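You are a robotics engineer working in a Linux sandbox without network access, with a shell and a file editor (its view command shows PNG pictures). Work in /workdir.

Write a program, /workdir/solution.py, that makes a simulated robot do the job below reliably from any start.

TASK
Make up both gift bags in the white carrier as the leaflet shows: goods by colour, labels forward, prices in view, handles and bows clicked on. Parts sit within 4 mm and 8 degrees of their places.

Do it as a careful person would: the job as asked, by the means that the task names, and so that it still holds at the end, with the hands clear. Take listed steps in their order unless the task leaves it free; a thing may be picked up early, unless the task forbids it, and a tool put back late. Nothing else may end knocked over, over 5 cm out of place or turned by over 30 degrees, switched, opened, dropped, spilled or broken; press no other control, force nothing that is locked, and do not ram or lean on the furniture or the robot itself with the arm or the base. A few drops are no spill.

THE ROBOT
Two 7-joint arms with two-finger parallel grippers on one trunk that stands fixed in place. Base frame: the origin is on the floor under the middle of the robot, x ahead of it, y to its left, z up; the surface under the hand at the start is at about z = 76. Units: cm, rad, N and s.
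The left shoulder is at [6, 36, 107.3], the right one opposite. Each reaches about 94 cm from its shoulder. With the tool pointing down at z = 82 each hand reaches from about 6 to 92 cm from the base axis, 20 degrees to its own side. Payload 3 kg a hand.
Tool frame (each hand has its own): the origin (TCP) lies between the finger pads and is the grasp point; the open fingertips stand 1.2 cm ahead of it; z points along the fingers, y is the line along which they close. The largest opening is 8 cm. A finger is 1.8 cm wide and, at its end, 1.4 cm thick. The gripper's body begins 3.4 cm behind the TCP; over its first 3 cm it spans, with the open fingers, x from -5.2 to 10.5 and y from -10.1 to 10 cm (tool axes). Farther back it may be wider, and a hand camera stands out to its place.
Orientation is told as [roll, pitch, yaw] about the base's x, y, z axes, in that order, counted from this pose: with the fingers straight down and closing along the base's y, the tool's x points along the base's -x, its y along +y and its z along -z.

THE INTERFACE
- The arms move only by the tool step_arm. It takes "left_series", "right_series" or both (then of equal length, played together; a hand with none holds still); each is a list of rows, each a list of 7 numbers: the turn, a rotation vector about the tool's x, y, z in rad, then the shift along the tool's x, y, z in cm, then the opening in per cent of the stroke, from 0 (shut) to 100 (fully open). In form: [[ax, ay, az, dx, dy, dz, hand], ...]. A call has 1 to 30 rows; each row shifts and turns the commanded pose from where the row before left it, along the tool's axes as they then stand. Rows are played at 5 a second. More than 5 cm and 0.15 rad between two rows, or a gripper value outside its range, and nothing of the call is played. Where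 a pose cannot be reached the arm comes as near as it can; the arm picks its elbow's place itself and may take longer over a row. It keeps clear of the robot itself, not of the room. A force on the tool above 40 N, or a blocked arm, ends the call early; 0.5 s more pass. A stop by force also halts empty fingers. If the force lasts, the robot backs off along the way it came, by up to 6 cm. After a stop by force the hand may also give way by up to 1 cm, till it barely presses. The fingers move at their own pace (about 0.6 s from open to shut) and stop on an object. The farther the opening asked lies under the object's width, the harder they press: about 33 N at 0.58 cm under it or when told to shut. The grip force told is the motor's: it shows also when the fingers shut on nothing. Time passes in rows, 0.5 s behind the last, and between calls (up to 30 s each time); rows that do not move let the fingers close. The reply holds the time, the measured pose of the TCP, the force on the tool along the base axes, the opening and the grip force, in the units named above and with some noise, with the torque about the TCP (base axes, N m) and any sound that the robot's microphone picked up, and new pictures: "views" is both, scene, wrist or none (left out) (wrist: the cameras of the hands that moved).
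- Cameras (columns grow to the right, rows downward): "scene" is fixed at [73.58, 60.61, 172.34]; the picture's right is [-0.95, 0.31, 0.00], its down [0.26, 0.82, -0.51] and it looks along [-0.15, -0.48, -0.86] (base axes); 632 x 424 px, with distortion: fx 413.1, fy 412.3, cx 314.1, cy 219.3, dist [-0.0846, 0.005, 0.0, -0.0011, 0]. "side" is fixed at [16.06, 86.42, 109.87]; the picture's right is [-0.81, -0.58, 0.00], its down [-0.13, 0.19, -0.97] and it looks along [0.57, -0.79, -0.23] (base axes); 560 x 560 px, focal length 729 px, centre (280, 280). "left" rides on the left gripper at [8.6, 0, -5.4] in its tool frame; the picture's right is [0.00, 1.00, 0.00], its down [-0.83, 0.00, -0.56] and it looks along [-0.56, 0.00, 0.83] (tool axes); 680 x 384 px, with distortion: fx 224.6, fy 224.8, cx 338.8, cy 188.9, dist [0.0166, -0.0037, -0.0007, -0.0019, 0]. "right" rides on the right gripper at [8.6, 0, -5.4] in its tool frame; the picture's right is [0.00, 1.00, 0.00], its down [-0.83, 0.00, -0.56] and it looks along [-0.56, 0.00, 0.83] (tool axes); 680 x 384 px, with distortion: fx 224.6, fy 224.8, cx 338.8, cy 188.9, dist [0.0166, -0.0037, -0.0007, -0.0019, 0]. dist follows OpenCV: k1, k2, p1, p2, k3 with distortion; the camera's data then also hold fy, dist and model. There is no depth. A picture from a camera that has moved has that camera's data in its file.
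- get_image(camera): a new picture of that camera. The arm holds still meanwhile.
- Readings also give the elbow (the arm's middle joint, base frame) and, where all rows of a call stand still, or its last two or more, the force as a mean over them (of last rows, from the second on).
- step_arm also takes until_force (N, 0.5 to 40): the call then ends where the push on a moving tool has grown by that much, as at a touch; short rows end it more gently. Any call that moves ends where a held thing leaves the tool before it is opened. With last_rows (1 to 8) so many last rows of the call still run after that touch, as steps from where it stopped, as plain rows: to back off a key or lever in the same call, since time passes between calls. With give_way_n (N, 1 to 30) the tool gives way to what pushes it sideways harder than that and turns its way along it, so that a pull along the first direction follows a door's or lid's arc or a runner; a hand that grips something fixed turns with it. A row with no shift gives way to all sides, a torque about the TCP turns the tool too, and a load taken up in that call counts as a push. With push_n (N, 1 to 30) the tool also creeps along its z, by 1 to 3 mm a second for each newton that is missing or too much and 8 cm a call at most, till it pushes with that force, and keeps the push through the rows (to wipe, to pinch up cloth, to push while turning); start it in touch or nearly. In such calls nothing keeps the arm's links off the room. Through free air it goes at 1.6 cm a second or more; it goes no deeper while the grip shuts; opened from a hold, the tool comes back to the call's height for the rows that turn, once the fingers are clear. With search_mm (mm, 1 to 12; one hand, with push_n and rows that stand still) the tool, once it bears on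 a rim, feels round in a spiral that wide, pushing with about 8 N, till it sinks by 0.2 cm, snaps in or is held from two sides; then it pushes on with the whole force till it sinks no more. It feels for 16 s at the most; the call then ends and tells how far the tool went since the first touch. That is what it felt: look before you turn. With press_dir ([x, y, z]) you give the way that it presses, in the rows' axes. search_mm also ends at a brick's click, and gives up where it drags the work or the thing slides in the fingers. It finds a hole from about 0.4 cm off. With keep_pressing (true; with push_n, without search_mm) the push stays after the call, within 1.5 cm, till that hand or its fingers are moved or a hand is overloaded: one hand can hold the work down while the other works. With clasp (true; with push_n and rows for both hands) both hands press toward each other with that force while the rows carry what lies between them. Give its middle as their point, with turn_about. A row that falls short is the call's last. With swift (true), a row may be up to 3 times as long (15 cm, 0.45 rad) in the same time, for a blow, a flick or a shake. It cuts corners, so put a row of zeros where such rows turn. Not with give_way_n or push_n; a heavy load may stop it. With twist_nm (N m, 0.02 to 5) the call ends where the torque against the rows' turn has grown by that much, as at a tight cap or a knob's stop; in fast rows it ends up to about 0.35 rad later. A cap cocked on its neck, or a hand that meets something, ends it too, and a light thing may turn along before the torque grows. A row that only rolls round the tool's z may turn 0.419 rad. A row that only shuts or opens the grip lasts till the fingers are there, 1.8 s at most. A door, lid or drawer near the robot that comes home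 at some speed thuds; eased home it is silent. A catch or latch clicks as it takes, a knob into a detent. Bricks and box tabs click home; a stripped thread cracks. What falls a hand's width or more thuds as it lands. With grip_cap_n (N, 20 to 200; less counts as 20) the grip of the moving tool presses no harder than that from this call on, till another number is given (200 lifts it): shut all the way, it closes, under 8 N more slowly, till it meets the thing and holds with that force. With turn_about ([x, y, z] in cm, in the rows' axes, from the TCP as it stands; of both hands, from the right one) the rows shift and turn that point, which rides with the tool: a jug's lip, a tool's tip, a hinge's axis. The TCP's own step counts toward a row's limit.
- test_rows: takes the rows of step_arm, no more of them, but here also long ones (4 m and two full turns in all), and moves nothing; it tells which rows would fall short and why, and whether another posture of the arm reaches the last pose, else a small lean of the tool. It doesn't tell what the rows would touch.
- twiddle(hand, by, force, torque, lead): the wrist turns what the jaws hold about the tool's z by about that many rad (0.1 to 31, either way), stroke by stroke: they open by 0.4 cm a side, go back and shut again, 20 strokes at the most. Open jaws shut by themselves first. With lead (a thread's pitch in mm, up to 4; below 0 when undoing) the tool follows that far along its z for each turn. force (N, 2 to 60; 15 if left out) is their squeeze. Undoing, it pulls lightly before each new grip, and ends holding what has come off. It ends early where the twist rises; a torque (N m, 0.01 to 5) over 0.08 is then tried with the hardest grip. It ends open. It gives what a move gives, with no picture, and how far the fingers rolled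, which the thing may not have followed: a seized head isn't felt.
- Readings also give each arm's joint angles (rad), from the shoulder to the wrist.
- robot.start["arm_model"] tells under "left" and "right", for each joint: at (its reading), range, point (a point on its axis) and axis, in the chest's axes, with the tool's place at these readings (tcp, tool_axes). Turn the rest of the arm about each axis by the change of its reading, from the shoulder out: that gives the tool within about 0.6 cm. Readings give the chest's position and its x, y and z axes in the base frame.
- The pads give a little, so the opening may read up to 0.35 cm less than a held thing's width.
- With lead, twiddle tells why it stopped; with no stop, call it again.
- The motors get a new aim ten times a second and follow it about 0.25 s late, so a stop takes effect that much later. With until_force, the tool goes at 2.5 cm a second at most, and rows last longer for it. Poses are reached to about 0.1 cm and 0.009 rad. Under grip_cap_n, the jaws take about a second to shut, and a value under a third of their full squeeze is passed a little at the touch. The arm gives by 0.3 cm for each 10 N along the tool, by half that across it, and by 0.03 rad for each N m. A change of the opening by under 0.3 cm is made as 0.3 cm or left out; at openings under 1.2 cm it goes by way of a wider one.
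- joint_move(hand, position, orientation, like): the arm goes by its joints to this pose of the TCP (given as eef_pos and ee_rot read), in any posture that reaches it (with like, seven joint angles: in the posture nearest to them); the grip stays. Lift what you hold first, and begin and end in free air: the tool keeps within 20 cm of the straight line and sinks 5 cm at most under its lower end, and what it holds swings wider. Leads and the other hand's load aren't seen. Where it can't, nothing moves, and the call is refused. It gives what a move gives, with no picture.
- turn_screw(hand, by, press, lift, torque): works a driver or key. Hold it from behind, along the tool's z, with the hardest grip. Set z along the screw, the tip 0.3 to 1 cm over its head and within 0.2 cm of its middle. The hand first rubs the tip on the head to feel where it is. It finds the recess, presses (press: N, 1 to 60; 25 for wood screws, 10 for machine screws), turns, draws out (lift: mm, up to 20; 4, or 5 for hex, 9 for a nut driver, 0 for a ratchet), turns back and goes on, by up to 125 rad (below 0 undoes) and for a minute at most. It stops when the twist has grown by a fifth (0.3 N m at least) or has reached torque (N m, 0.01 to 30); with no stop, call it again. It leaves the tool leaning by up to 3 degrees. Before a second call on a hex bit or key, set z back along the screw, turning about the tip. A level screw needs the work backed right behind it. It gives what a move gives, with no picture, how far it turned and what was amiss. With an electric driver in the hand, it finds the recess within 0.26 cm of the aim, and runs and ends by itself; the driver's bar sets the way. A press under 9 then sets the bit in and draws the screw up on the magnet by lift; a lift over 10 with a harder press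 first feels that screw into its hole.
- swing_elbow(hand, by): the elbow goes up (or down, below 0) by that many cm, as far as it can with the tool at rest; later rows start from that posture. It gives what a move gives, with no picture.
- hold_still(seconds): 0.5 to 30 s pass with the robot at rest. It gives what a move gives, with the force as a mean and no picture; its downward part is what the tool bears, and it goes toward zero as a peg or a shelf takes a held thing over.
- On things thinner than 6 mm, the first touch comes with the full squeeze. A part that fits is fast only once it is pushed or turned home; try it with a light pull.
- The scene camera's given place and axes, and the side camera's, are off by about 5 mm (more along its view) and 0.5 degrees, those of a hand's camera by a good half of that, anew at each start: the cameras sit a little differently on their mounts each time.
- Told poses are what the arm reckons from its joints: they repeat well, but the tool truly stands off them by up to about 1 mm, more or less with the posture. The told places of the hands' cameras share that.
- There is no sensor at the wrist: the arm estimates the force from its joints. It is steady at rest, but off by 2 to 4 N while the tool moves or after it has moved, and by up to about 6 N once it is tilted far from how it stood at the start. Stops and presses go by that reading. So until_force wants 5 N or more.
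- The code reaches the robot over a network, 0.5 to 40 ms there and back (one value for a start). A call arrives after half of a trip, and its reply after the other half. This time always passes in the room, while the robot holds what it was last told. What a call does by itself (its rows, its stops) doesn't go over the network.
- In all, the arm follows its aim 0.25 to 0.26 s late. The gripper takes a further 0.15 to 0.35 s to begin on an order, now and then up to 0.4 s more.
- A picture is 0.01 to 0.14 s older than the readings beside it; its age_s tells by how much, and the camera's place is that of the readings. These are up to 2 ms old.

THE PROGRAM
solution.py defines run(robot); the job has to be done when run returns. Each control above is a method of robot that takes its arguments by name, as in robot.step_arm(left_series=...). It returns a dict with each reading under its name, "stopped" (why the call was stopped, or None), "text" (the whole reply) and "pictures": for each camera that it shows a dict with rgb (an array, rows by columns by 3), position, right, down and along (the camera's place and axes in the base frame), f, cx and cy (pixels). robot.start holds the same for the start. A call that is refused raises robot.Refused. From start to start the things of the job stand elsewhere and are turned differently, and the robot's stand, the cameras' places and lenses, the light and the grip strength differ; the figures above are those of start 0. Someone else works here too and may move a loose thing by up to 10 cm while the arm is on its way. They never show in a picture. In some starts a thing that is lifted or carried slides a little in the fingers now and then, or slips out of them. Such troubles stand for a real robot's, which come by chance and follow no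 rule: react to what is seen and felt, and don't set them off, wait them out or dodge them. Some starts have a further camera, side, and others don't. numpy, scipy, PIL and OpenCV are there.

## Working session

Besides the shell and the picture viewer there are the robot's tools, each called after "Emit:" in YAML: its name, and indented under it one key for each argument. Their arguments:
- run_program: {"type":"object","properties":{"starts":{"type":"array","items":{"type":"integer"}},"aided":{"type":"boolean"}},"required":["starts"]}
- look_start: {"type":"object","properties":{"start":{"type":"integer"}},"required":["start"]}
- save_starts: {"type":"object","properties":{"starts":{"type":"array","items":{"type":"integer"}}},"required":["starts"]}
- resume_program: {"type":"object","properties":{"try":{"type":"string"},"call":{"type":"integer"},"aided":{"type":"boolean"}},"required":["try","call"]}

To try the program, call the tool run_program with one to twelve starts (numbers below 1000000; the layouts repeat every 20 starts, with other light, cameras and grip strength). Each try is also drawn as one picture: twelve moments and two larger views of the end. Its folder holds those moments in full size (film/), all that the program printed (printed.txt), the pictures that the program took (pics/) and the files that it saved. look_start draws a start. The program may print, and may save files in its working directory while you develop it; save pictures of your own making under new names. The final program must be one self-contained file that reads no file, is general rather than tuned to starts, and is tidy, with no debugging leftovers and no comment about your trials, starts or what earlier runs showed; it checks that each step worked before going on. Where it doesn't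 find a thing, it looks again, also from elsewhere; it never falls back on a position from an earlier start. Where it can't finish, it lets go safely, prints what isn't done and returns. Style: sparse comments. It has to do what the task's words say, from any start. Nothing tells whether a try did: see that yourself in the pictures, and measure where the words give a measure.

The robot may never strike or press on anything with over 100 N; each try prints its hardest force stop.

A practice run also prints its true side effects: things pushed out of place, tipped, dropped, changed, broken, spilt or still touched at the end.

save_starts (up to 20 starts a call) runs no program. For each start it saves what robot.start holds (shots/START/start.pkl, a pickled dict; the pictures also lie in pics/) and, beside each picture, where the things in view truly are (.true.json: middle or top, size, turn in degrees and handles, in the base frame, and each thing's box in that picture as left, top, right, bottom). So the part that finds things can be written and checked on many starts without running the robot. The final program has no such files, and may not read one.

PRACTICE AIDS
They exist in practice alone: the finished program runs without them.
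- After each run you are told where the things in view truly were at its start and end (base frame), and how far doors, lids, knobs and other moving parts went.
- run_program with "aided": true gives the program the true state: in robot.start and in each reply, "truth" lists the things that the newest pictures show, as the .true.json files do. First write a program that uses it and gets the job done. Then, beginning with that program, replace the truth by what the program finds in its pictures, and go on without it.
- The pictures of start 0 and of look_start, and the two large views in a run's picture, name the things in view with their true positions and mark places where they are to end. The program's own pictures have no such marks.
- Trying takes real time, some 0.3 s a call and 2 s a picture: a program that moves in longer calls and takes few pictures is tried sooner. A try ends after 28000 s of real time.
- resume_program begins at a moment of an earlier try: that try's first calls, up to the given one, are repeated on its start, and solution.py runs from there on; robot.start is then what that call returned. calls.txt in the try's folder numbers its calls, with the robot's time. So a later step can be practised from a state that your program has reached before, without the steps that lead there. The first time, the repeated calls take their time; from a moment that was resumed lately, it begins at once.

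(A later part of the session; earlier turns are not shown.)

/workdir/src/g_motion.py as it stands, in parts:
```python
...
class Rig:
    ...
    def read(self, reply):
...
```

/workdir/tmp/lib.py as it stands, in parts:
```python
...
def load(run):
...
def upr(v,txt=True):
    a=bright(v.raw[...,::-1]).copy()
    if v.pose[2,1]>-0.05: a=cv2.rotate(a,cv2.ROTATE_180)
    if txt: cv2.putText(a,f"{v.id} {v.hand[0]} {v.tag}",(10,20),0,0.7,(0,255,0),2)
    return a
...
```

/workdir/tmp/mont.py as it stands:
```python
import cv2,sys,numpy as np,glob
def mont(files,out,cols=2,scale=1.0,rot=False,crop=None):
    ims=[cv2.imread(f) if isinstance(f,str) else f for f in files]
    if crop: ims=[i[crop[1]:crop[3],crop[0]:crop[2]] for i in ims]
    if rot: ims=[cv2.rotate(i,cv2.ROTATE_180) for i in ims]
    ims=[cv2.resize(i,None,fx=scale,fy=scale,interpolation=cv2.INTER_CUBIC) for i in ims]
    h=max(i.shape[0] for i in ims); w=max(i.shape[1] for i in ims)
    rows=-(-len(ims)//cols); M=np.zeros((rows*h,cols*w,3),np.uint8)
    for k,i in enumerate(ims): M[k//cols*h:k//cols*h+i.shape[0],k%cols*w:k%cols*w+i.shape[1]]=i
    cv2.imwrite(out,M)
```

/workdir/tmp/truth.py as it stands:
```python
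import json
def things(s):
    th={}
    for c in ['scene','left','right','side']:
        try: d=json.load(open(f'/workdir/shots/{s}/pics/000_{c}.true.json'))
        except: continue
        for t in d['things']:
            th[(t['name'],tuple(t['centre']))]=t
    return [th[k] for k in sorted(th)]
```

Emit:
run_program:
  starts: [22,23,27,29,31,34,35,36,38,39]
  aided: true

```text
start 22: the program ran to its end; ended at 61 s after 37 calls; force stops 0; side effects: none; picture: runs/008_start22/film.png
truly, at the start (base frame, cm): white bag carrier middle [79.0, 4.0, 77.2], turned -90.0 degrees; purple gift tote middle [80.6, 44.7, 81.5], turned -86.0 degrees; violet shower gel middle [68.2, -35.2, 85.3], turned -2.0 degrees; violet body mist middle [75.0, -29.4, 86.5], turned -90.0 degrees; purple rose pouf middle [65.3, 20.6, 80.6], turned -160.0 degrees; price flag middle [79.9, 28.9, 81.5], turned -86.0 degrees; orange gift tote middle [66.9, 43.8, 81.5], turned -86.0 degrees; citrus shower gel middle [75.0, -37.9, 85.3], turned -90.0 degrees; citrus body mist middle [80.5, -22.1, 86.5], turned -8.0 degrees; orange rose pouf middle [72.9, 29.2, 81.4], turned -86.0 degrees; price flag middle [85.4, 29.2, 81.5], turned -86.0 degrees; purple tote handle middle [84.8, -28.5, 85.0], turned -90.0 degrees; purple clip bow middle [63.4, -16.6, 78.1], turned 36.0 degrees; orange tote handle middle [90.3, -28.5, 85.0], turned -90.0 degrees; orange clip bow middle [72.5, -17.7, 78.8], turned -128.0 degrees; water glass middle [65.0, -58.3, 81.3], turned -90.0 degrees
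truly, at the end (base frame, cm): white bag carrier middle [79.0, 4.0, 77.2], turned -90.0 degrees; purple gift tote middle [80.6, 44.7, 81.5], turned -86.0 degrees; violet shower gel middle [68.2, -35.2, 85.3], turned -2.0 degrees; violet body mist middle [75.0, -29.4, 86.5], turned -90.0 degrees; purple rose pouf middle [65.3, 20.6, 80.6], turned -160.0 degrees; price flag middle [79.9, 28.9, 81.5], turned -86.0 degrees; orange gift tote middle [66.9, 43.8, 81.5], turned -86.0 degrees; citrus shower gel middle [75.0, -37.9, 85.3], turned -90.0 degrees; citrus body mist middle [80.5, -22.1, 86.5], turned -8.0 degrees; orange rose pouf middle [72.9, 29.2, 81.4], turned -86.0 degrees; price flag middle [85.4, 29.2, 81.5], turned -86.0 degrees; purple tote handle middle [84.8, -28.5, 85.0], turned -90.0 degrees; purple clip bow middle [63.4, -16.6, 78.1], turned 36.0 degrees; orange tote handle middle [90.3, -28.5, 85.0], turned -90.0 degrees; orange clip bow middle [72.5, -17.7, 78.8], turned -128.0 degrees; water glass middle [65.0, -58.3, 81.3], turned -90.0 degrees
[ 0.07  0.13 -0.34  0.19 -0.03 -0.12] [208. 181. 157.]
[ 0.23  0.04 -0.19  0.17  0.02 -0.14] [188. 166. 147.]

start 23: the program ran to its end; ended at 63 s after 37 calls; force stops 0; side effects: none; picture: runs/008_start23/film.png
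truly, at the start (base frame, cm): white bag carrier middle [78.1, 4.1, 77.2], turned -93.0 degrees; purple gift tote middle [82.4, 42.7, 81.5], turned -90.0 degrees; violet shower gel middle [69.1, -36.7, 85.3], turned 2.0 degrees; violet body mist middle [80.1, -28.8, 86.5], turned 5.0 degrees; purple rose pouf middle [63.6, 21.0, 80.6], turned 152.0 degrees; price flag middle [80.7, 27.0, 81.5], turned -90.0 degrees; orange gift tote middle [68.6, 42.7, 81.5], turned -90.0 degrees; citrus shower gel middle [76.2, -38.0, 85.3], turned -87.0 degrees; citrus body mist middle [67.7, -29.9, 86.5], turned -87.0 degrees; orange rose pouf middle [73.7, 27.7, 81.4], turned -90.0 degrees; price flag middle [86.2, 27.0, 81.5], turned -90.0 degrees; purple tote handle middle [85.6, -28.2, 85.0], turned -87.0 degrees; purple clip bow middle [63.7, -21.6, 78.3], turned -107.0 degrees; orange tote handle middle [91.1, -27.9, 85.0], turned -87.0 degrees; orange clip bow middle [74.0, -20.8, 80.3], turned 86.0 degrees; bottle board middle [78.6, -28.5, 78.4], turned -87.0 degrees
truly, at the end (base frame, cm): white bag carrier middle [78.1, 4.1, 77.2], turned -93.0 degrees; purple gift tote middle [82.4, 42.7, 81.5], turned -90.0 degrees; violet shower gel middle [69.1, -36.7, 85.3], turned 2.0 degrees; violet body mist middle [80.1, -28.8, 86.5], turned 5.0 degrees; purple rose pouf middle [63.6, 21.0, 80.6], turned 152.0 degrees; price flag middle [80.7, 27.0, 81.5], turned -90.0 degrees; orange gift tote middle [68.6, 42.7, 81.5], turned -90.0 degrees; citrus shower gel middle [76.2, -38.0, 85.3], turned -87.0 degrees; citrus body mist middle [67.7, -29.9, 86.5], turned -87.0 degrees; orange rose pouf middle [73.7, 27.7, 81.4], turned -90.0 degrees; price flag middle [86.2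, 27.0, 81.5], turned -90.0 degrees; purple tote handle middle [85.6, -28.2, 85.0], turned -87.0 degrees; purple clip bow middle [63.7, -21.6, 78.3], turned -107.0 degrees; orange tote handle middle [91.1, -27.9, 85.0], turned -87.0 degrees; orange clip bow middle [74.0, -20.8, 80.3], turned 86.0 degrees; water glass middle [65.0, -58.3, 81.3], turned -90.0 degrees
[-0.29  0.16 -0.26 -0.42 -0.1  -0.14] [200. 169. 139.]
[-0.11  0.02 -0.54 -0.19  0.15  0.11] [198. 164. 133.]

start 27: the program ran to its end; ended at 62 s after 37 calls; force stops 0; side effects: none; picture: runs/008_start27/film.png
truly, at the start (base frame, cm): white bag carrier middle [78.7, -1.1, 77.2], turned -87.0 degrees; purple gift tote middle [82.4, 37.7, 81.5], turned -90.0 degrees; violet shower gel middle [64.1, -41.2, 85.3], turned -169.0 degrees; violet body mist middle [75.0, -34.4, 86.5], turned -90.0 degrees; purple rose pouf middle [66.1, 22.7, 81.4], turned -90.0 degrees; price flag middle [80.7, 22.0, 81.5], turned -90.0 degrees; orange gift tote middle [68.0, 41.1, 81.5], turned 71.0 degrees; citrus shower gel middle [78.0, -43.3, 85.3], turned -22.0 degrees; citrus body mist middle [66.8, -34.4, 86.5], turned -90.0 degrees; orange rose pouf middle [64.7, 14.6, 80.6], turned -87.0 degrees; price flag middle [86.2, 22.0, 81.5], turned -90.0 degrees; purple tote handle middle [84.8, -33.5, 85.0], turned -90.0 degrees; purple clip bow middle [63.7, -17.8, 77.7], turned -123.0 degrees; orange tote handle middle [90.3, -33.5, 85.0], turned -90.0 degrees; orange clip bow middle [69.5, -29.2, 79.0], turned -67.0 degrees; bag board middle [75.5, 31.5, 77.5], turned -90.0 degrees
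truly, at the end (base frame, cm): white bag carrier middle [78.7, -1.1, 77.2], turned -87.0 degrees; purple gift tote middle [82.4, 37.7, 81.5], turned -90.0 degrees; violet shower gel middle [64.1, -41.2, 85.3], turned -169.0 degrees; violet body mist middle [75.0, -34.4, 86.5], turned -90.0 degrees; purple rose pouf middle [66.1, 22.7, 81.4], turned -90.0 degrees; price flag middle [80.7, 22.0, 81.5], turned -90.0 degrees; orange gift tote middle [68.0, 41.1, 81.5], turned 71.0 degrees; citrus shower gel middle [78.0, -43.3, 85.3], turned -22.0 degrees; citrus body mist middle [66.8, -34.4, 86.5], turned -90.0 degrees; orange rose pouf middle [64.7, 14.6, 80.6], turned -87.0 degrees; price flag middle [86.2, 22.0, 81.5], turned -90.0 degrees; purple tote handle middle [84.8, -33.5, 85.0], turned -90.0 degrees; purple clip bow middle [63.7, -17.8, 77.7], turned -123.0 degrees; orange tote handle middle [90.3, -33.5, 85.0], turned -90.0 degrees; orange clip bow middle [69.5, -29.2, 79.0], turned -67.0 degrees; water glass middle [65.0, -63.3, 81.3], turned -90.0 degrees
[-0.25  0.28  0.04  0.18  0.1   0.32] [218. 182. 156.]
[-0.12  0.38  0.6  -0.1  -0.22  0.05] [225.  182.  153.5]

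start 29: the program ran to its end; ended at 61 s after 37 calls; force stops 0; side effects: none; picture: runs/008_start29/film.png
truly, at the start (base frame, cm): white bag carrier middle [74.0, -1.0, 77.2], turned -90.0 degrees; purple gift tote middle [76.9, 38.7, 81.5], turned -90.0 degrees; violet shower gel middle [62.0, -41.1, 85.3], turned -123.0 degrees; violet body mist middle [70.0, -34.4, 86.5], turned -90.0 degrees; purple rose pouf middle [60.6, 23.7, 81.4], turned -90.0 degrees; price flag middle [75.2, 23.0, 81.5], turned -90.0 degrees; orange gift tote middle [63.4, 37.6, 81.5], turned -99.0 degrees; citrus shower gel middle [70.0, -42.9, 85.3], turned -90.0 degrees; citrus body mist middle [62.5, -17.1, 85.7], turned 13.0 degrees; orange rose pouf middle [68.2, 23.7, 81.4], turned -90.0 degrees; price flag middle [80.7, 23.0, 81.5], turned -90.0 degrees; purple tote handle middle [79.8, -33.5, 85.0], turned -90.0 degrees; purple clip bow middle [56.6, -25.7, 77.8], turned 123.0 degrees; orange tote handle middle [85.3, -33.5, 85.0], turned -90.0 degrees; orange clip bow middle [70.0, -25.3, 80.9], turned -90.0 degrees; bag board middle [70.0, 32.5, 77.5], turned -90.0 degrees
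truly, at the end (base frame, cm): white bag carrier middle [74.0, -1.0, 77.2], turned -90.0 degrees; purple gift tote middle [76.9, 38.7, 81.5], turned -90.0 degrees; violet shower gel middle [62.0, -41.1, 85.3], turned -123.0 degrees; violet body mist middle [70.0, -34.4, 86.5], turned -90.0 degrees; purple rose pouf middle [60.6, 23.7, 81.4], turned -90.0 degrees; price flag middle [75.2, 23.0, 81.5], turned -90.0 degrees; orange gift tote middle [63.4, 37.6, 81.5], turned -99.0 degrees; citrus shower gel middle [70.0, -42.9, 85.3], turned -90.0 degrees; citrus body mist middle [62.5, -17.1, 85.7], turned 13.0 degrees; orange rose pouf middle [68.2, 23.7, 81.4], turned -90.0 degrees; price flag middle [80.7, 23.0, 81.5], turned -90.0 degrees; purple tote handle middle [79.8, -33.5, 85.0], turned -90.0 degrees; purple clip bow middle [56.6, -25.7, 77.8], turned 123.0 degrees; orange tote handle middle [85.3, -33.5, 85.0], turned -90.0 degrees; orange clip bow middle [70.0, -25.3, 80.9], turned -90.0 degrees; water glass middle [60.0, -63.3, 81.3], turned -90.0 degrees
[ 0.09 -0.08 -0.12  0.   -0.19 -0.06] [200. 172. 148.]
[-0.04 -0.02  0.24 -0.21 -0.14  0.04] [208. 186. 165.]

start 31: the program ran to its end; ended at 63 s after 37 calls; force stops 0; side effects: none; picture: runs/008_start31/film.png
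truly, at the start (base frame, cm): white bag carrier middle [71.4, 4.2, 77.2], turned -92.0 degrees; purple gift tote middle [77.4, 42.7, 81.5], turned -90.0 degrees; violet shower gel middle [61.8, -37.9, 85.3], turned -90.0 degrees; violet body mist middle [90.4, -3.5, 78.3], turned 178.0 degrees; purple rose pouf middle [61.1, 27.7, 81.4], turned -90.0 degrees; price flag middle [75.7, 27.0, 81.5], turned -90.0 degrees; orange gift tote middle [63.6, 42.7, 81.5], turned -90.0 degrees; citrus shower gel middle [70.0, -37.9, 85.3], turned -90.0 degrees; citrus body mist middle [61.8, -29.4, 86.5], turned -90.0 degrees; orange rose pouf middle [68.7, 27.7, 81.4], turned -90.0 degrees; price flag middle [81.2, 27.0, 81.5], turned -90.0 degrees; purple tote handle middle [79.8, -28.5, 85.0], turned -90.0 degrees; purple clip bow middle [56.9, -12.2, 77.5], turned 99.0 degrees; orange tote handle middle [85.3, -28.5, 85.0], turned -90.0 degrees; orange clip bow middle [59.2, -21.7, 78.7], turned -80.0 degrees; bottle board middle [72.8, -28.5, 78.4], turned -90.0 degrees
truly, at the end (base frame, cm): white bag carrier middle [71.4, 4.2, 77.2], turned -92.0 degrees; purple gift tote middle [77.4, 42.7, 81.5], turned -90.0 degrees; violet shower gel middle [61.8, -37.9, 85.3], turned -90.0 degrees; violet body mist middle [90.4, -3.5, 78.3], turned 178.0 degrees; purple rose pouf middle [61.1, 27.7, 81.4], turned -90.0 degrees; price flag middle [75.7, 27.0, 81.5], turned -90.0 degrees; orange gift tote middle [63.6, 42.7, 81.5], turned -90.0 degrees; citrus shower gel middle [70.0, -37.9, 85.3], turned -90.0 degrees; citrus body mist middle [61.8, -29.4, 86.5], turned -90.0 degrees; orange rose pouf middle [68.7, 27.7, 81.4], turned -90.0 degrees; price flag middle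 [81.2, 27.0, 81.5], turned -90.0 degrees; purple tote handle middle [79.8, -28.5, 85.0], turned -90.0 degrees; purple clip bow middle [56.9, -12.2, 77.5], turned 99.0 degrees; orange tote handle middle [85.3, -28.5, 85.0], turned -90.0 degrees; orange clip bow middle [59.2, -21.7, 78.7], turned -80.0 degrees; empty gift bag back handle middle [71.5, -64.8, 100.7], turned -88.0 degrees
[-0.17  0.17  0.22 -0.28 -0.04 -0.3 ] [175. 145. 123.]
[ 0.08  0.1   0.17  0.08 -0.05  0.23] [184. 152. 131.]

start 34: the program ran to its end; ended at 62 s after 37 calls; force stops 0; side effects: none; picture: runs/008_start34/film.png
truly, at the start (base frame, cm): white bag carrier middle [79.6, -10.2, 77.2], turned -92.0 degrees; purple gift tote middle [82.4, 27.7, 81.5], turned -90.0 degrees; violet shower gel middle [66.8, -52.9, 85.3], turned -90.0 degrees; violet body mist middle [76.9, -45.8, 86.5], turned 8.0 degrees; purple rose pouf middle [66.1, 12.7, 81.4], turned -90.0 degrees; price flag middle [80.7, 12.0, 81.5], turned -90.0 degrees; orange gift tote middle [68.6, 27.7, 81.5], turned -90.0 degrees; citrus shower gel middle [75.0, -52.9, 85.3], turned -90.0 degrees; citrus body mist middle [66.8, -44.4, 86.5], turned -90.0 degrees; orange rose pouf middle [73.7, 12.7, 81.4], turned -90.0 degrees; price flag middle [86.2, 12.0, 81.5], turned -90.0 degrees; purple tote handle middle [84.8, -43.5, 85.0], turned -90.0 degrees; purple clip bow middle [61.5, -34.0, 77.8], turned -114.0 degrees; orange tote handle middle [90.3, -43.5, 85.0], turned -90.0 degrees; orange clip bow middle [75.0, -35.3, 80.9], turned -90.0 degrees; bag board middle [75.5, 21.5, 77.5], turned -90.0 degrees
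truly, at the end (base frame, cm): white bag carrier middle [79.6, -10.2, 77.2], turned -92.0 degrees; purple gift tote middle [82.4, 27.7, 81.5], turned -90.0 degrees; violet shower gel middle [66.8, -52.9, 85.3], turned -90.0 degrees; violet body mist middle [76.9, -45.8, 86.5], turned 8.0 degrees; purple rose pouf middle [66.1, 12.7, 81.4], turned -90.0 degrees; price flag middle [80.7, 12.0, 81.5], turned -90.0 degrees; orange gift tote middle [68.6, 27.7, 81.5], turned -90.0 degrees; citrus shower gel middle [75.0, -52.9, 85.3], turned -90.0 degrees; citrus body mist middle [66.8, -44.4, 86.5], turned -90.0 degrees; orange rose pouf middle [73.7, 12.7, 81.4], turned -90.0 degrees; price flag middle [86.2, 12.0, 81.5], turned -90.0 degrees; purple tote handle middle [84.8, -43.5, 85.0], turned -90.0 degrees; purple clip bow middle [61.5, -34.0, 77.8], turned -114.0 degrees; orange tote handle middle [90.3, -43.5, 85.0], turned -90.0 degrees; orange clip bow middle [75.0, -35.3, 80.9], turned -90.0 degrees; 25 dollar hang tag middle [63.8, 48.7, 76.0], turned 177.0 degrees
[ 0.06  0.02 -0.1   0.07  0.13  0.01] [194. 161. 141.]
[ 0.16  0.22  0.29 -0.26 -0.06  0.02] [199. 173. 157.]

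start 35: the program ran to its end; ended at 62 s after 37 calls; force stops 0; side effects: none; picture: runs/008_start35/film.png
truly, at the start (base frame, cm): white bag carrier middle [66.4, 5.7, 77.2], turned -83.0 degrees; purple gift tote middle [71.1, 45.1, 81.5], turned -89.0 degrees; violet shower gel middle [57.7, -36.6, 85.3], turned -92.0 degrees; violet body mist middle [66.2, -28.3, 86.5], turned -92.0 degrees; purple rose pouf middle [55.1, 29.7, 81.4], turned -89.0 degrees; price flag middle [69.8, 29.3, 81.5], turned -89.0 degrees; orange gift tote middle [57.3, 44.8, 81.5], turned -89.0 degrees; citrus shower gel middle [65.9, -36.8, 85.3], turned -92.0 degrees; citrus body mist middle [59.2, -29.4, 86.5], turned -87.0 degrees; orange rose pouf middle [62.7, 29.9, 81.4], turned -89.0 degrees; price flag middle [75.3, 29.5, 81.5], turned -89.0 degrees; purple tote handle middle [76.0, -27.7, 85.0], turned -92.0 degrees; purple clip bow middle [54.6, -18.9, 78.1], turned 77.0 degrees; orange tote handle middle [81.5, -27.9, 85.0], turned -92.0 degrees; orange clip bow middle [68.7, -22.9, 78.2], turned -163.0 degrees; bottle board middle [69.0, -27.5, 78.4], turned -92.0 degrees
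truly, at the end (base frame, cm): white bag carrier middle [66.4, 5.7, 77.2], turned -83.0 degrees; purple gift tote middle [71.1, 45.1, 81.5], turned -89.0 degrees; violet shower gel middle [57.7, -36.6, 85.3], turned -92.0 degrees; violet body mist middle [66.2, -28.3, 86.5], turned -92.0 degrees; purple rose pouf middle [55.1, 29.7, 81.4], turned -89.0 degrees; price flag middle [69.8, 29.3, 81.5], turned -89.0 degrees; orange gift tote middle [57.3, 44.8, 81.5], turned -89.0 degrees; citrus shower gel middle [65.9, -36.8, 85.3], turned -92.0 degrees; citrus body mist middle [59.2, -29.4, 86.5], turned -87.0 degrees; orange rose pouf middle [62.7, 29.9, 81.4], turned -89.0 degrees; price flag middle [75.3, 29.5, 81.5], turned -89.0 degrees; purple tote handle middle [76.0, -27.7, 85.0], turned -92.0 degrees; purple clip bow middle [54.6, -18.9, 78.1], turned 77.0 degrees; orange tote handle middle [81.5, -27.9, 85.0], turned -92.0 degrees; orange clip bow middle [68.7, -22.9, 78.2], turned -163.0 degrees; empty gift bag back handle middle [66.5, -64.8, 100.7], turned -88.0 degrees
[-0.1  -0.07 -0.12  0.07  0.06  0.22] [198. 164. 139.]
[-0.06  0.17  0.25 -0.04 -0.07  0.01] [178. 151. 125.]

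start 36: the program ran to its end; ended at 61 s after 37 calls; force stops 0; side effects: none; picture: runs/008_start36/film.png
truly, at the start (base frame, cm): white bag carrier middle [79.0, -11.0, 77.2], turned -90.0 degrees; purple gift tote middle [82.4, 27.7, 81.5], turned -90.0 degrees; violet shower gel middle [66.8, -52.9, 85.3], turned -90.0 degrees; violet body mist middle [79.9, -44.2, 86.5], turned -137.0 degrees; purple rose pouf middle [64.0, 6.4, 80.6], turned 178.0 degrees; price flag middle [80.7, 12.0, 81.5], turned -90.0 degrees; orange gift tote middle [68.6, 27.7, 81.5], turned -90.0 degrees; citrus shower gel middle [75.0, -52.9, 85.3], turned -90.0 degrees; citrus body mist middle [66.8, -44.4, 86.5], turned -90.0 degrees; orange rose pouf middle [73.7, 12.7, 81.4], turned -90.0 degrees; price flag middle [86.2, 12.0, 81.5], turned -90.0 degrees; purple tote handle middle [84.8, -43.5, 85.0], turned -90.0 degrees; purple clip bow middle [63.3, -34.1, 78.4], turned -129.0 degrees; orange tote handle middle [90.3, -43.5, 85.0], turned -90.0 degrees; orange clip bow middle [76.3, -31.2, 78.5], turned 167.0 degrees; bag board middle [75.5, 21.5, 77.5], turned -90.0 degrees
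truly, at the end (base frame, cm): white bag carrier middle [79.0, -11.0, 77.2], turned -90.0 degrees; purple gift tote middle [82.4, 27.7, 81.5], turned -90.0 degrees; violet shower gel middle [66.8, -52.9, 85.3], turned -90.0 degrees; violet body mist middle [79.9, -44.2, 86.5], turned -137.0 degrees; purple rose pouf middle [64.0, 6.4, 80.6], turned 178.0 degrees; price flag middle [80.7, 12.0, 81.5], turned -90.0 degrees; orange gift tote middle [68.6, 27.7, 81.5], turned -90.0 degrees; citrus shower gel middle [75.0, -52.9, 85.3], turned -90.0 degrees; citrus body mist middle [66.8, -44.4, 86.5], turned -90.0 degrees; orange rose pouf middle [73.7, 12.7, 81.4], turned -90.0 degrees; price flag middle [86.2, 12.0, 81.5], turned -90.0 degrees; purple tote handle middle [84.8, -43.5, 85.0], turned -90.0 degrees; purple clip bow middle [63.3, -34.1, 78.4], turned -129.0 degrees; orange tote handle middle [90.3, -43.5, 85.0], turned -90.0 degrees; orange clip bow middle [76.3, -31.2, 78.5], turned 167.0 degrees; 25 dollar hang tag middle [63.8, 48.7, 76.0], turned 177.0 degrees
[-0.09 -0.2  -0.31 -0.13  0.32 -0.02] [216. 179. 155.]
[0.29 0.18 0.16 0.2  0.17 0.37] [183. 155. 134.]

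start 38: the program ran to its end; ended at 63 s after 37 calls; force stops 0; side effects: none; picture: runs/008_start38/film.png
truly, at the start (base frame, cm): white bag carrier middle [73.9, -11.0, 77.2], turned -90.0 degrees; purple gift tote middle [77.4, 27.7, 81.5], turned -90.0 degrees; violet shower gel middle [62.6, -53.0, 85.3], turned -93.0 degrees; violet body mist middle [75.9, -44.8, 86.5], turned 146.0 degrees; purple rose pouf middle [63.7, 22.7, 81.4], turned -175.0 degrees; price flag middle [75.7, 12.0, 81.5], turned -90.0 degrees; orange gift tote middle [63.5, 34.7, 81.5], turned -90.0 degrees; citrus shower gel middle [74.0, -53.2, 85.3], turned 131.0 degrees; citrus body mist middle [63.0, -44.5, 86.5], turned -93.0 degrees; orange rose pouf middle [61.5, 5.1, 80.6], turned 78.0 degrees; price flag middle [81.2, 12.0, 81.5], turned -90.0 degrees; purple tote handle middle [81.1, -44.4, 85.0], turned -93.0 degrees; purple clip bow middle [59.3, -34.4, 78.0], turned 71.0 degrees; orange tote handle middle [86.6, -44.7, 85.0], turned -93.0 degrees; orange clip bow middle [71.6, -35.8, 80.9], turned -93.0 degrees; bag board middle [70.5, 21.5, 77.5], turned -90.0 degrees
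truly, at the end (base frame, cm): white bag carrier middle [73.9, -11.0, 77.2], turned -90.0 degrees; purple gift tote middle [77.4, 27.7, 81.5], turned -90.0 degrees; violet shower gel middle [62.6, -53.0, 85.3], turned -93.0 degrees; violet body mist middle [75.9, -44.8, 86.5], turned 146.0 degrees; purple rose pouf middle [63.7, 22.7, 81.4], turned -175.0 degrees; price flag middle [75.7, 12.0, 81.5], turned -90.0 degrees; orange gift tote middle [63.5, 34.7, 81.5], turned -90.0 degrees; citrus shower gel middle [74.0, -53.2, 85.3], turned 131.0 degrees; citrus body mist middle [63.0, -44.5, 86.5], turned -93.0 degrees; orange rose pouf middle [61.5, 5.1, 80.6], turned 78.0 degrees; price flag middle [81.2, 12.0, 81.5], turned -90.0 degrees; purple tote handle middle [81.1, -44.4, 85.0], turned -93.0 degrees; purple clip bow middle [59.3, -34.4, 78.0], turned 71.0 degrees; orange tote handle middle [86.6, -44.7, 85.0], turned -93.0 degrees; orange clip bow middle [71.6, -35.8, 80.9], turned -93.0 degrees; 25 dollar hang tag middle [58.8, 48.7, 76.0], turned 177.0 degrees
[-0.09  0.12  0.39  0.13 -0.27 -0.02] [190. 157. 136.]
[ 0.2   0.09 -0.28 -0.13 -0.14  0.14] [184. 154. 132.]

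start 39: the program ran to its end; ended at 62 s after 37 calls; force stops 0; side effects: none; picture: runs/008_start39/film.png
truly, at the start (base frame, cm): white bag carrier middle [69.0, 9.0, 77.2], turned -90.0 degrees; purple gift tote middle [72.4, 47.7, 81.5], turned -90.0 degrees; violet shower gel middle [56.8, -32.9, 85.3], turned -90.0 degrees; violet body mist middle [80.7, 0.7, 78.3], turned 3.0 degrees; purple rose pouf middle [56.1, 32.7, 81.4], turned -90.0 degrees; price flag middle [70.7, 32.0, 81.5], turned -90.0 degrees; orange gift tote middle [57.3, 49.1, 81.5], turned 70.0 degrees; citrus shower gel middle [67.1, -33.2, 85.3], turned -10.0 degrees; citrus body mist middle [66.8, -25.6, 86.5], turned -123.0 degrees; orange rose pouf middle [63.7, 32.7, 81.4], turned -90.0 degrees; price flag middle [76.2, 32.0, 81.5], turned -90.0 degrees; purple tote handle middle [74.8, -23.5, 85.0], turned -90.0 degrees; purple clip bow middle [57.7, -10.5, 78.2], turned 172.0 degrees; orange tote handle middle [80.3, -23.5, 85.0], turned -90.0 degrees; orange clip bow middle [65.0, -15.3, 80.9], turned -90.0 degrees; bottle board middle [67.8, -23.5, 78.4], turned -90.0 degrees
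truly, at the end (base frame, cm): white bag carrier middle [69.0, 9.0, 77.2], turned -90.0 degrees; purple gift tote middle [72.4, 47.7, 81.5], turned -90.0 degrees; violet shower gel middle [56.8, -32.9, 85.3], turned -90.0 degrees; violet body mist middle [80.7, 0.7, 78.3], turned 3.0 degrees; purple rose pouf middle [56.1, 32.7, 81.4], turned -90.0 degrees; price flag middle [70.7, 32.0, 81.5], turned -90.0 degrees; orange gift tote middle [57.3, 49.1, 81.5], turned 70.0 degrees; citrus shower gel middle [67.1, -33.2, 85.3], turned -10.0 degrees; citrus body mist middle [66.8, -25.6, 86.5], turned -123.0 degrees; orange rose pouf middle [63.7, 32.7, 81.4], turned -90.0 degrees; price flag middle [76.2, 32.0, 81.5], turned -90.0 degrees; purple tote handle middle [74.8, -23.5, 85.0], turned -90.0 degrees; purple clip bow middle [57.7, -10.5, 78.2], turned 172.0 degrees; orange tote handle middle [80.3, -23.5, 85.0], turned -90.0 degrees; orange clip bow middle [65.0, -15.3, 80.9], turned -90.0 degrees; empty gift bag back handle middle [66.5, -59.8, 100.7], turned -88.0 degrees
[ 0.14  0.19  0.39  0.05 -0.22 -0.2 ] [192. 156. 130.]
[-0.07  0.24 -0.02 -0.07 -0.11  0.06] [190. 153. 128.]
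```

```bash
ls /workdir/runs
```

```text
002_start11
003_start0
004_start0
005_start0
006_start0
007_start0
008_start22
008_start23
008_start27
008_start29
008_start31
008_start34
008_start35
008_start36
008_start38
008_start39
```

```bash
cd /workdir && cat >> tmp/lib.py <<'E'
def truths(V):
    seen={}
    for v in V:
        for t in v.log['truth'] or []: seen[t['name'],tuple(t['centre'])]=t
    return list(seen.values())
E
python - <<'E'
exec(open('tmp/lib.py').read())
out=[]
for s,ids in ((31,(13,12,15)),(39,(13,11,10)),(22,(13,11,10)),(35,(13,11,12)),(23,(13,11,12))):
    V=load(f'runs/008_start{s}'); out+=[upr(V[i]) for i in ids]
mont(out,'tmp/a.png',3,0.9)
for s in range(20):
    print(s,[(t['name'][:2],t['centre'],t['yaw'],t['tilt']) for t in _things(s) if 'bow' in t['name'] and t['tilt']>1])
E
```

```text
0 [('pu', [56.9, -16.1, 77.3], -105.0, 80)]
1 [('or', [67.3, -24.2, 78.8], -97.0, 101), ('pu', [57.3, -21.5, 77.9], 78.0, 67)]
2 [('or', [72.5, -17.7, 78.8], -128.0, 100), ('pu', [63.4, -16.6, 78.1], 36.0, 80)]
3 [('pu', [63.7, -21.6, 78.3], -107.0, 104)]
4 [('or', [74.4, -24.9, 78.8], 99.0, 102), ('pu', [60.7, -25.4, 78.6], -74.0, 104)]
5 [('or', [67.5, -24.1, 79.2], 173.0, 59), ('pu', [53.8, -26.6, 78.0], -117.0, 95)]
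6 [('pu', [60.7, -8.2, 77.6], -102.0, 83)]
7 [('or', [69.5, -29.2, 79.0], -67.0, 86), ('pu', [63.7, -17.8, 77.7], -123.0, 84)]
8 [('or', [77.1, -17.3, 78.8], 120.0, 100), ('pu', [63.9, -16.6, 78.1], 44.0, 80)]
9 [('pu', [56.6, -25.7, 77.8], 123.0, 71)]
10 [('or', [72.6, -24.0, 78.8], -91.0, 100)]
11 [('or', [59.2, -21.7, 78.7], -80.0, 103), ('pu', [56.9, -12.2, 77.5], 99.0, 81)]
12 [('or', [78.0, -23.4, 78.8], 48.0, 101)]
13 [('pu', [59.2, -22.2, 77.9], 63.0, 68)]
14 [('pu', [61.5, -34.0, 77.8], -114.0, 91)]
15 [('or', [68.7, -22.9, 78.2], -163.0, 82), ('pu', [54.6, -18.9, 78.1], 77.0, 80)]
16 [('or', [76.3, -31.2, 78.5], 167.0, 105), ('pu', [63.3, -34.1, 78.4], -129.0, 100)]
17 [('pu', [61.3, -25.5, 78.3], 175.0, 111)]
18 [('pu', [59.3, -34.4, 78.0], 71.0, 67)]
19 [('pu', [57.7, -10.5, 78.2], 172.0, 108)]
```

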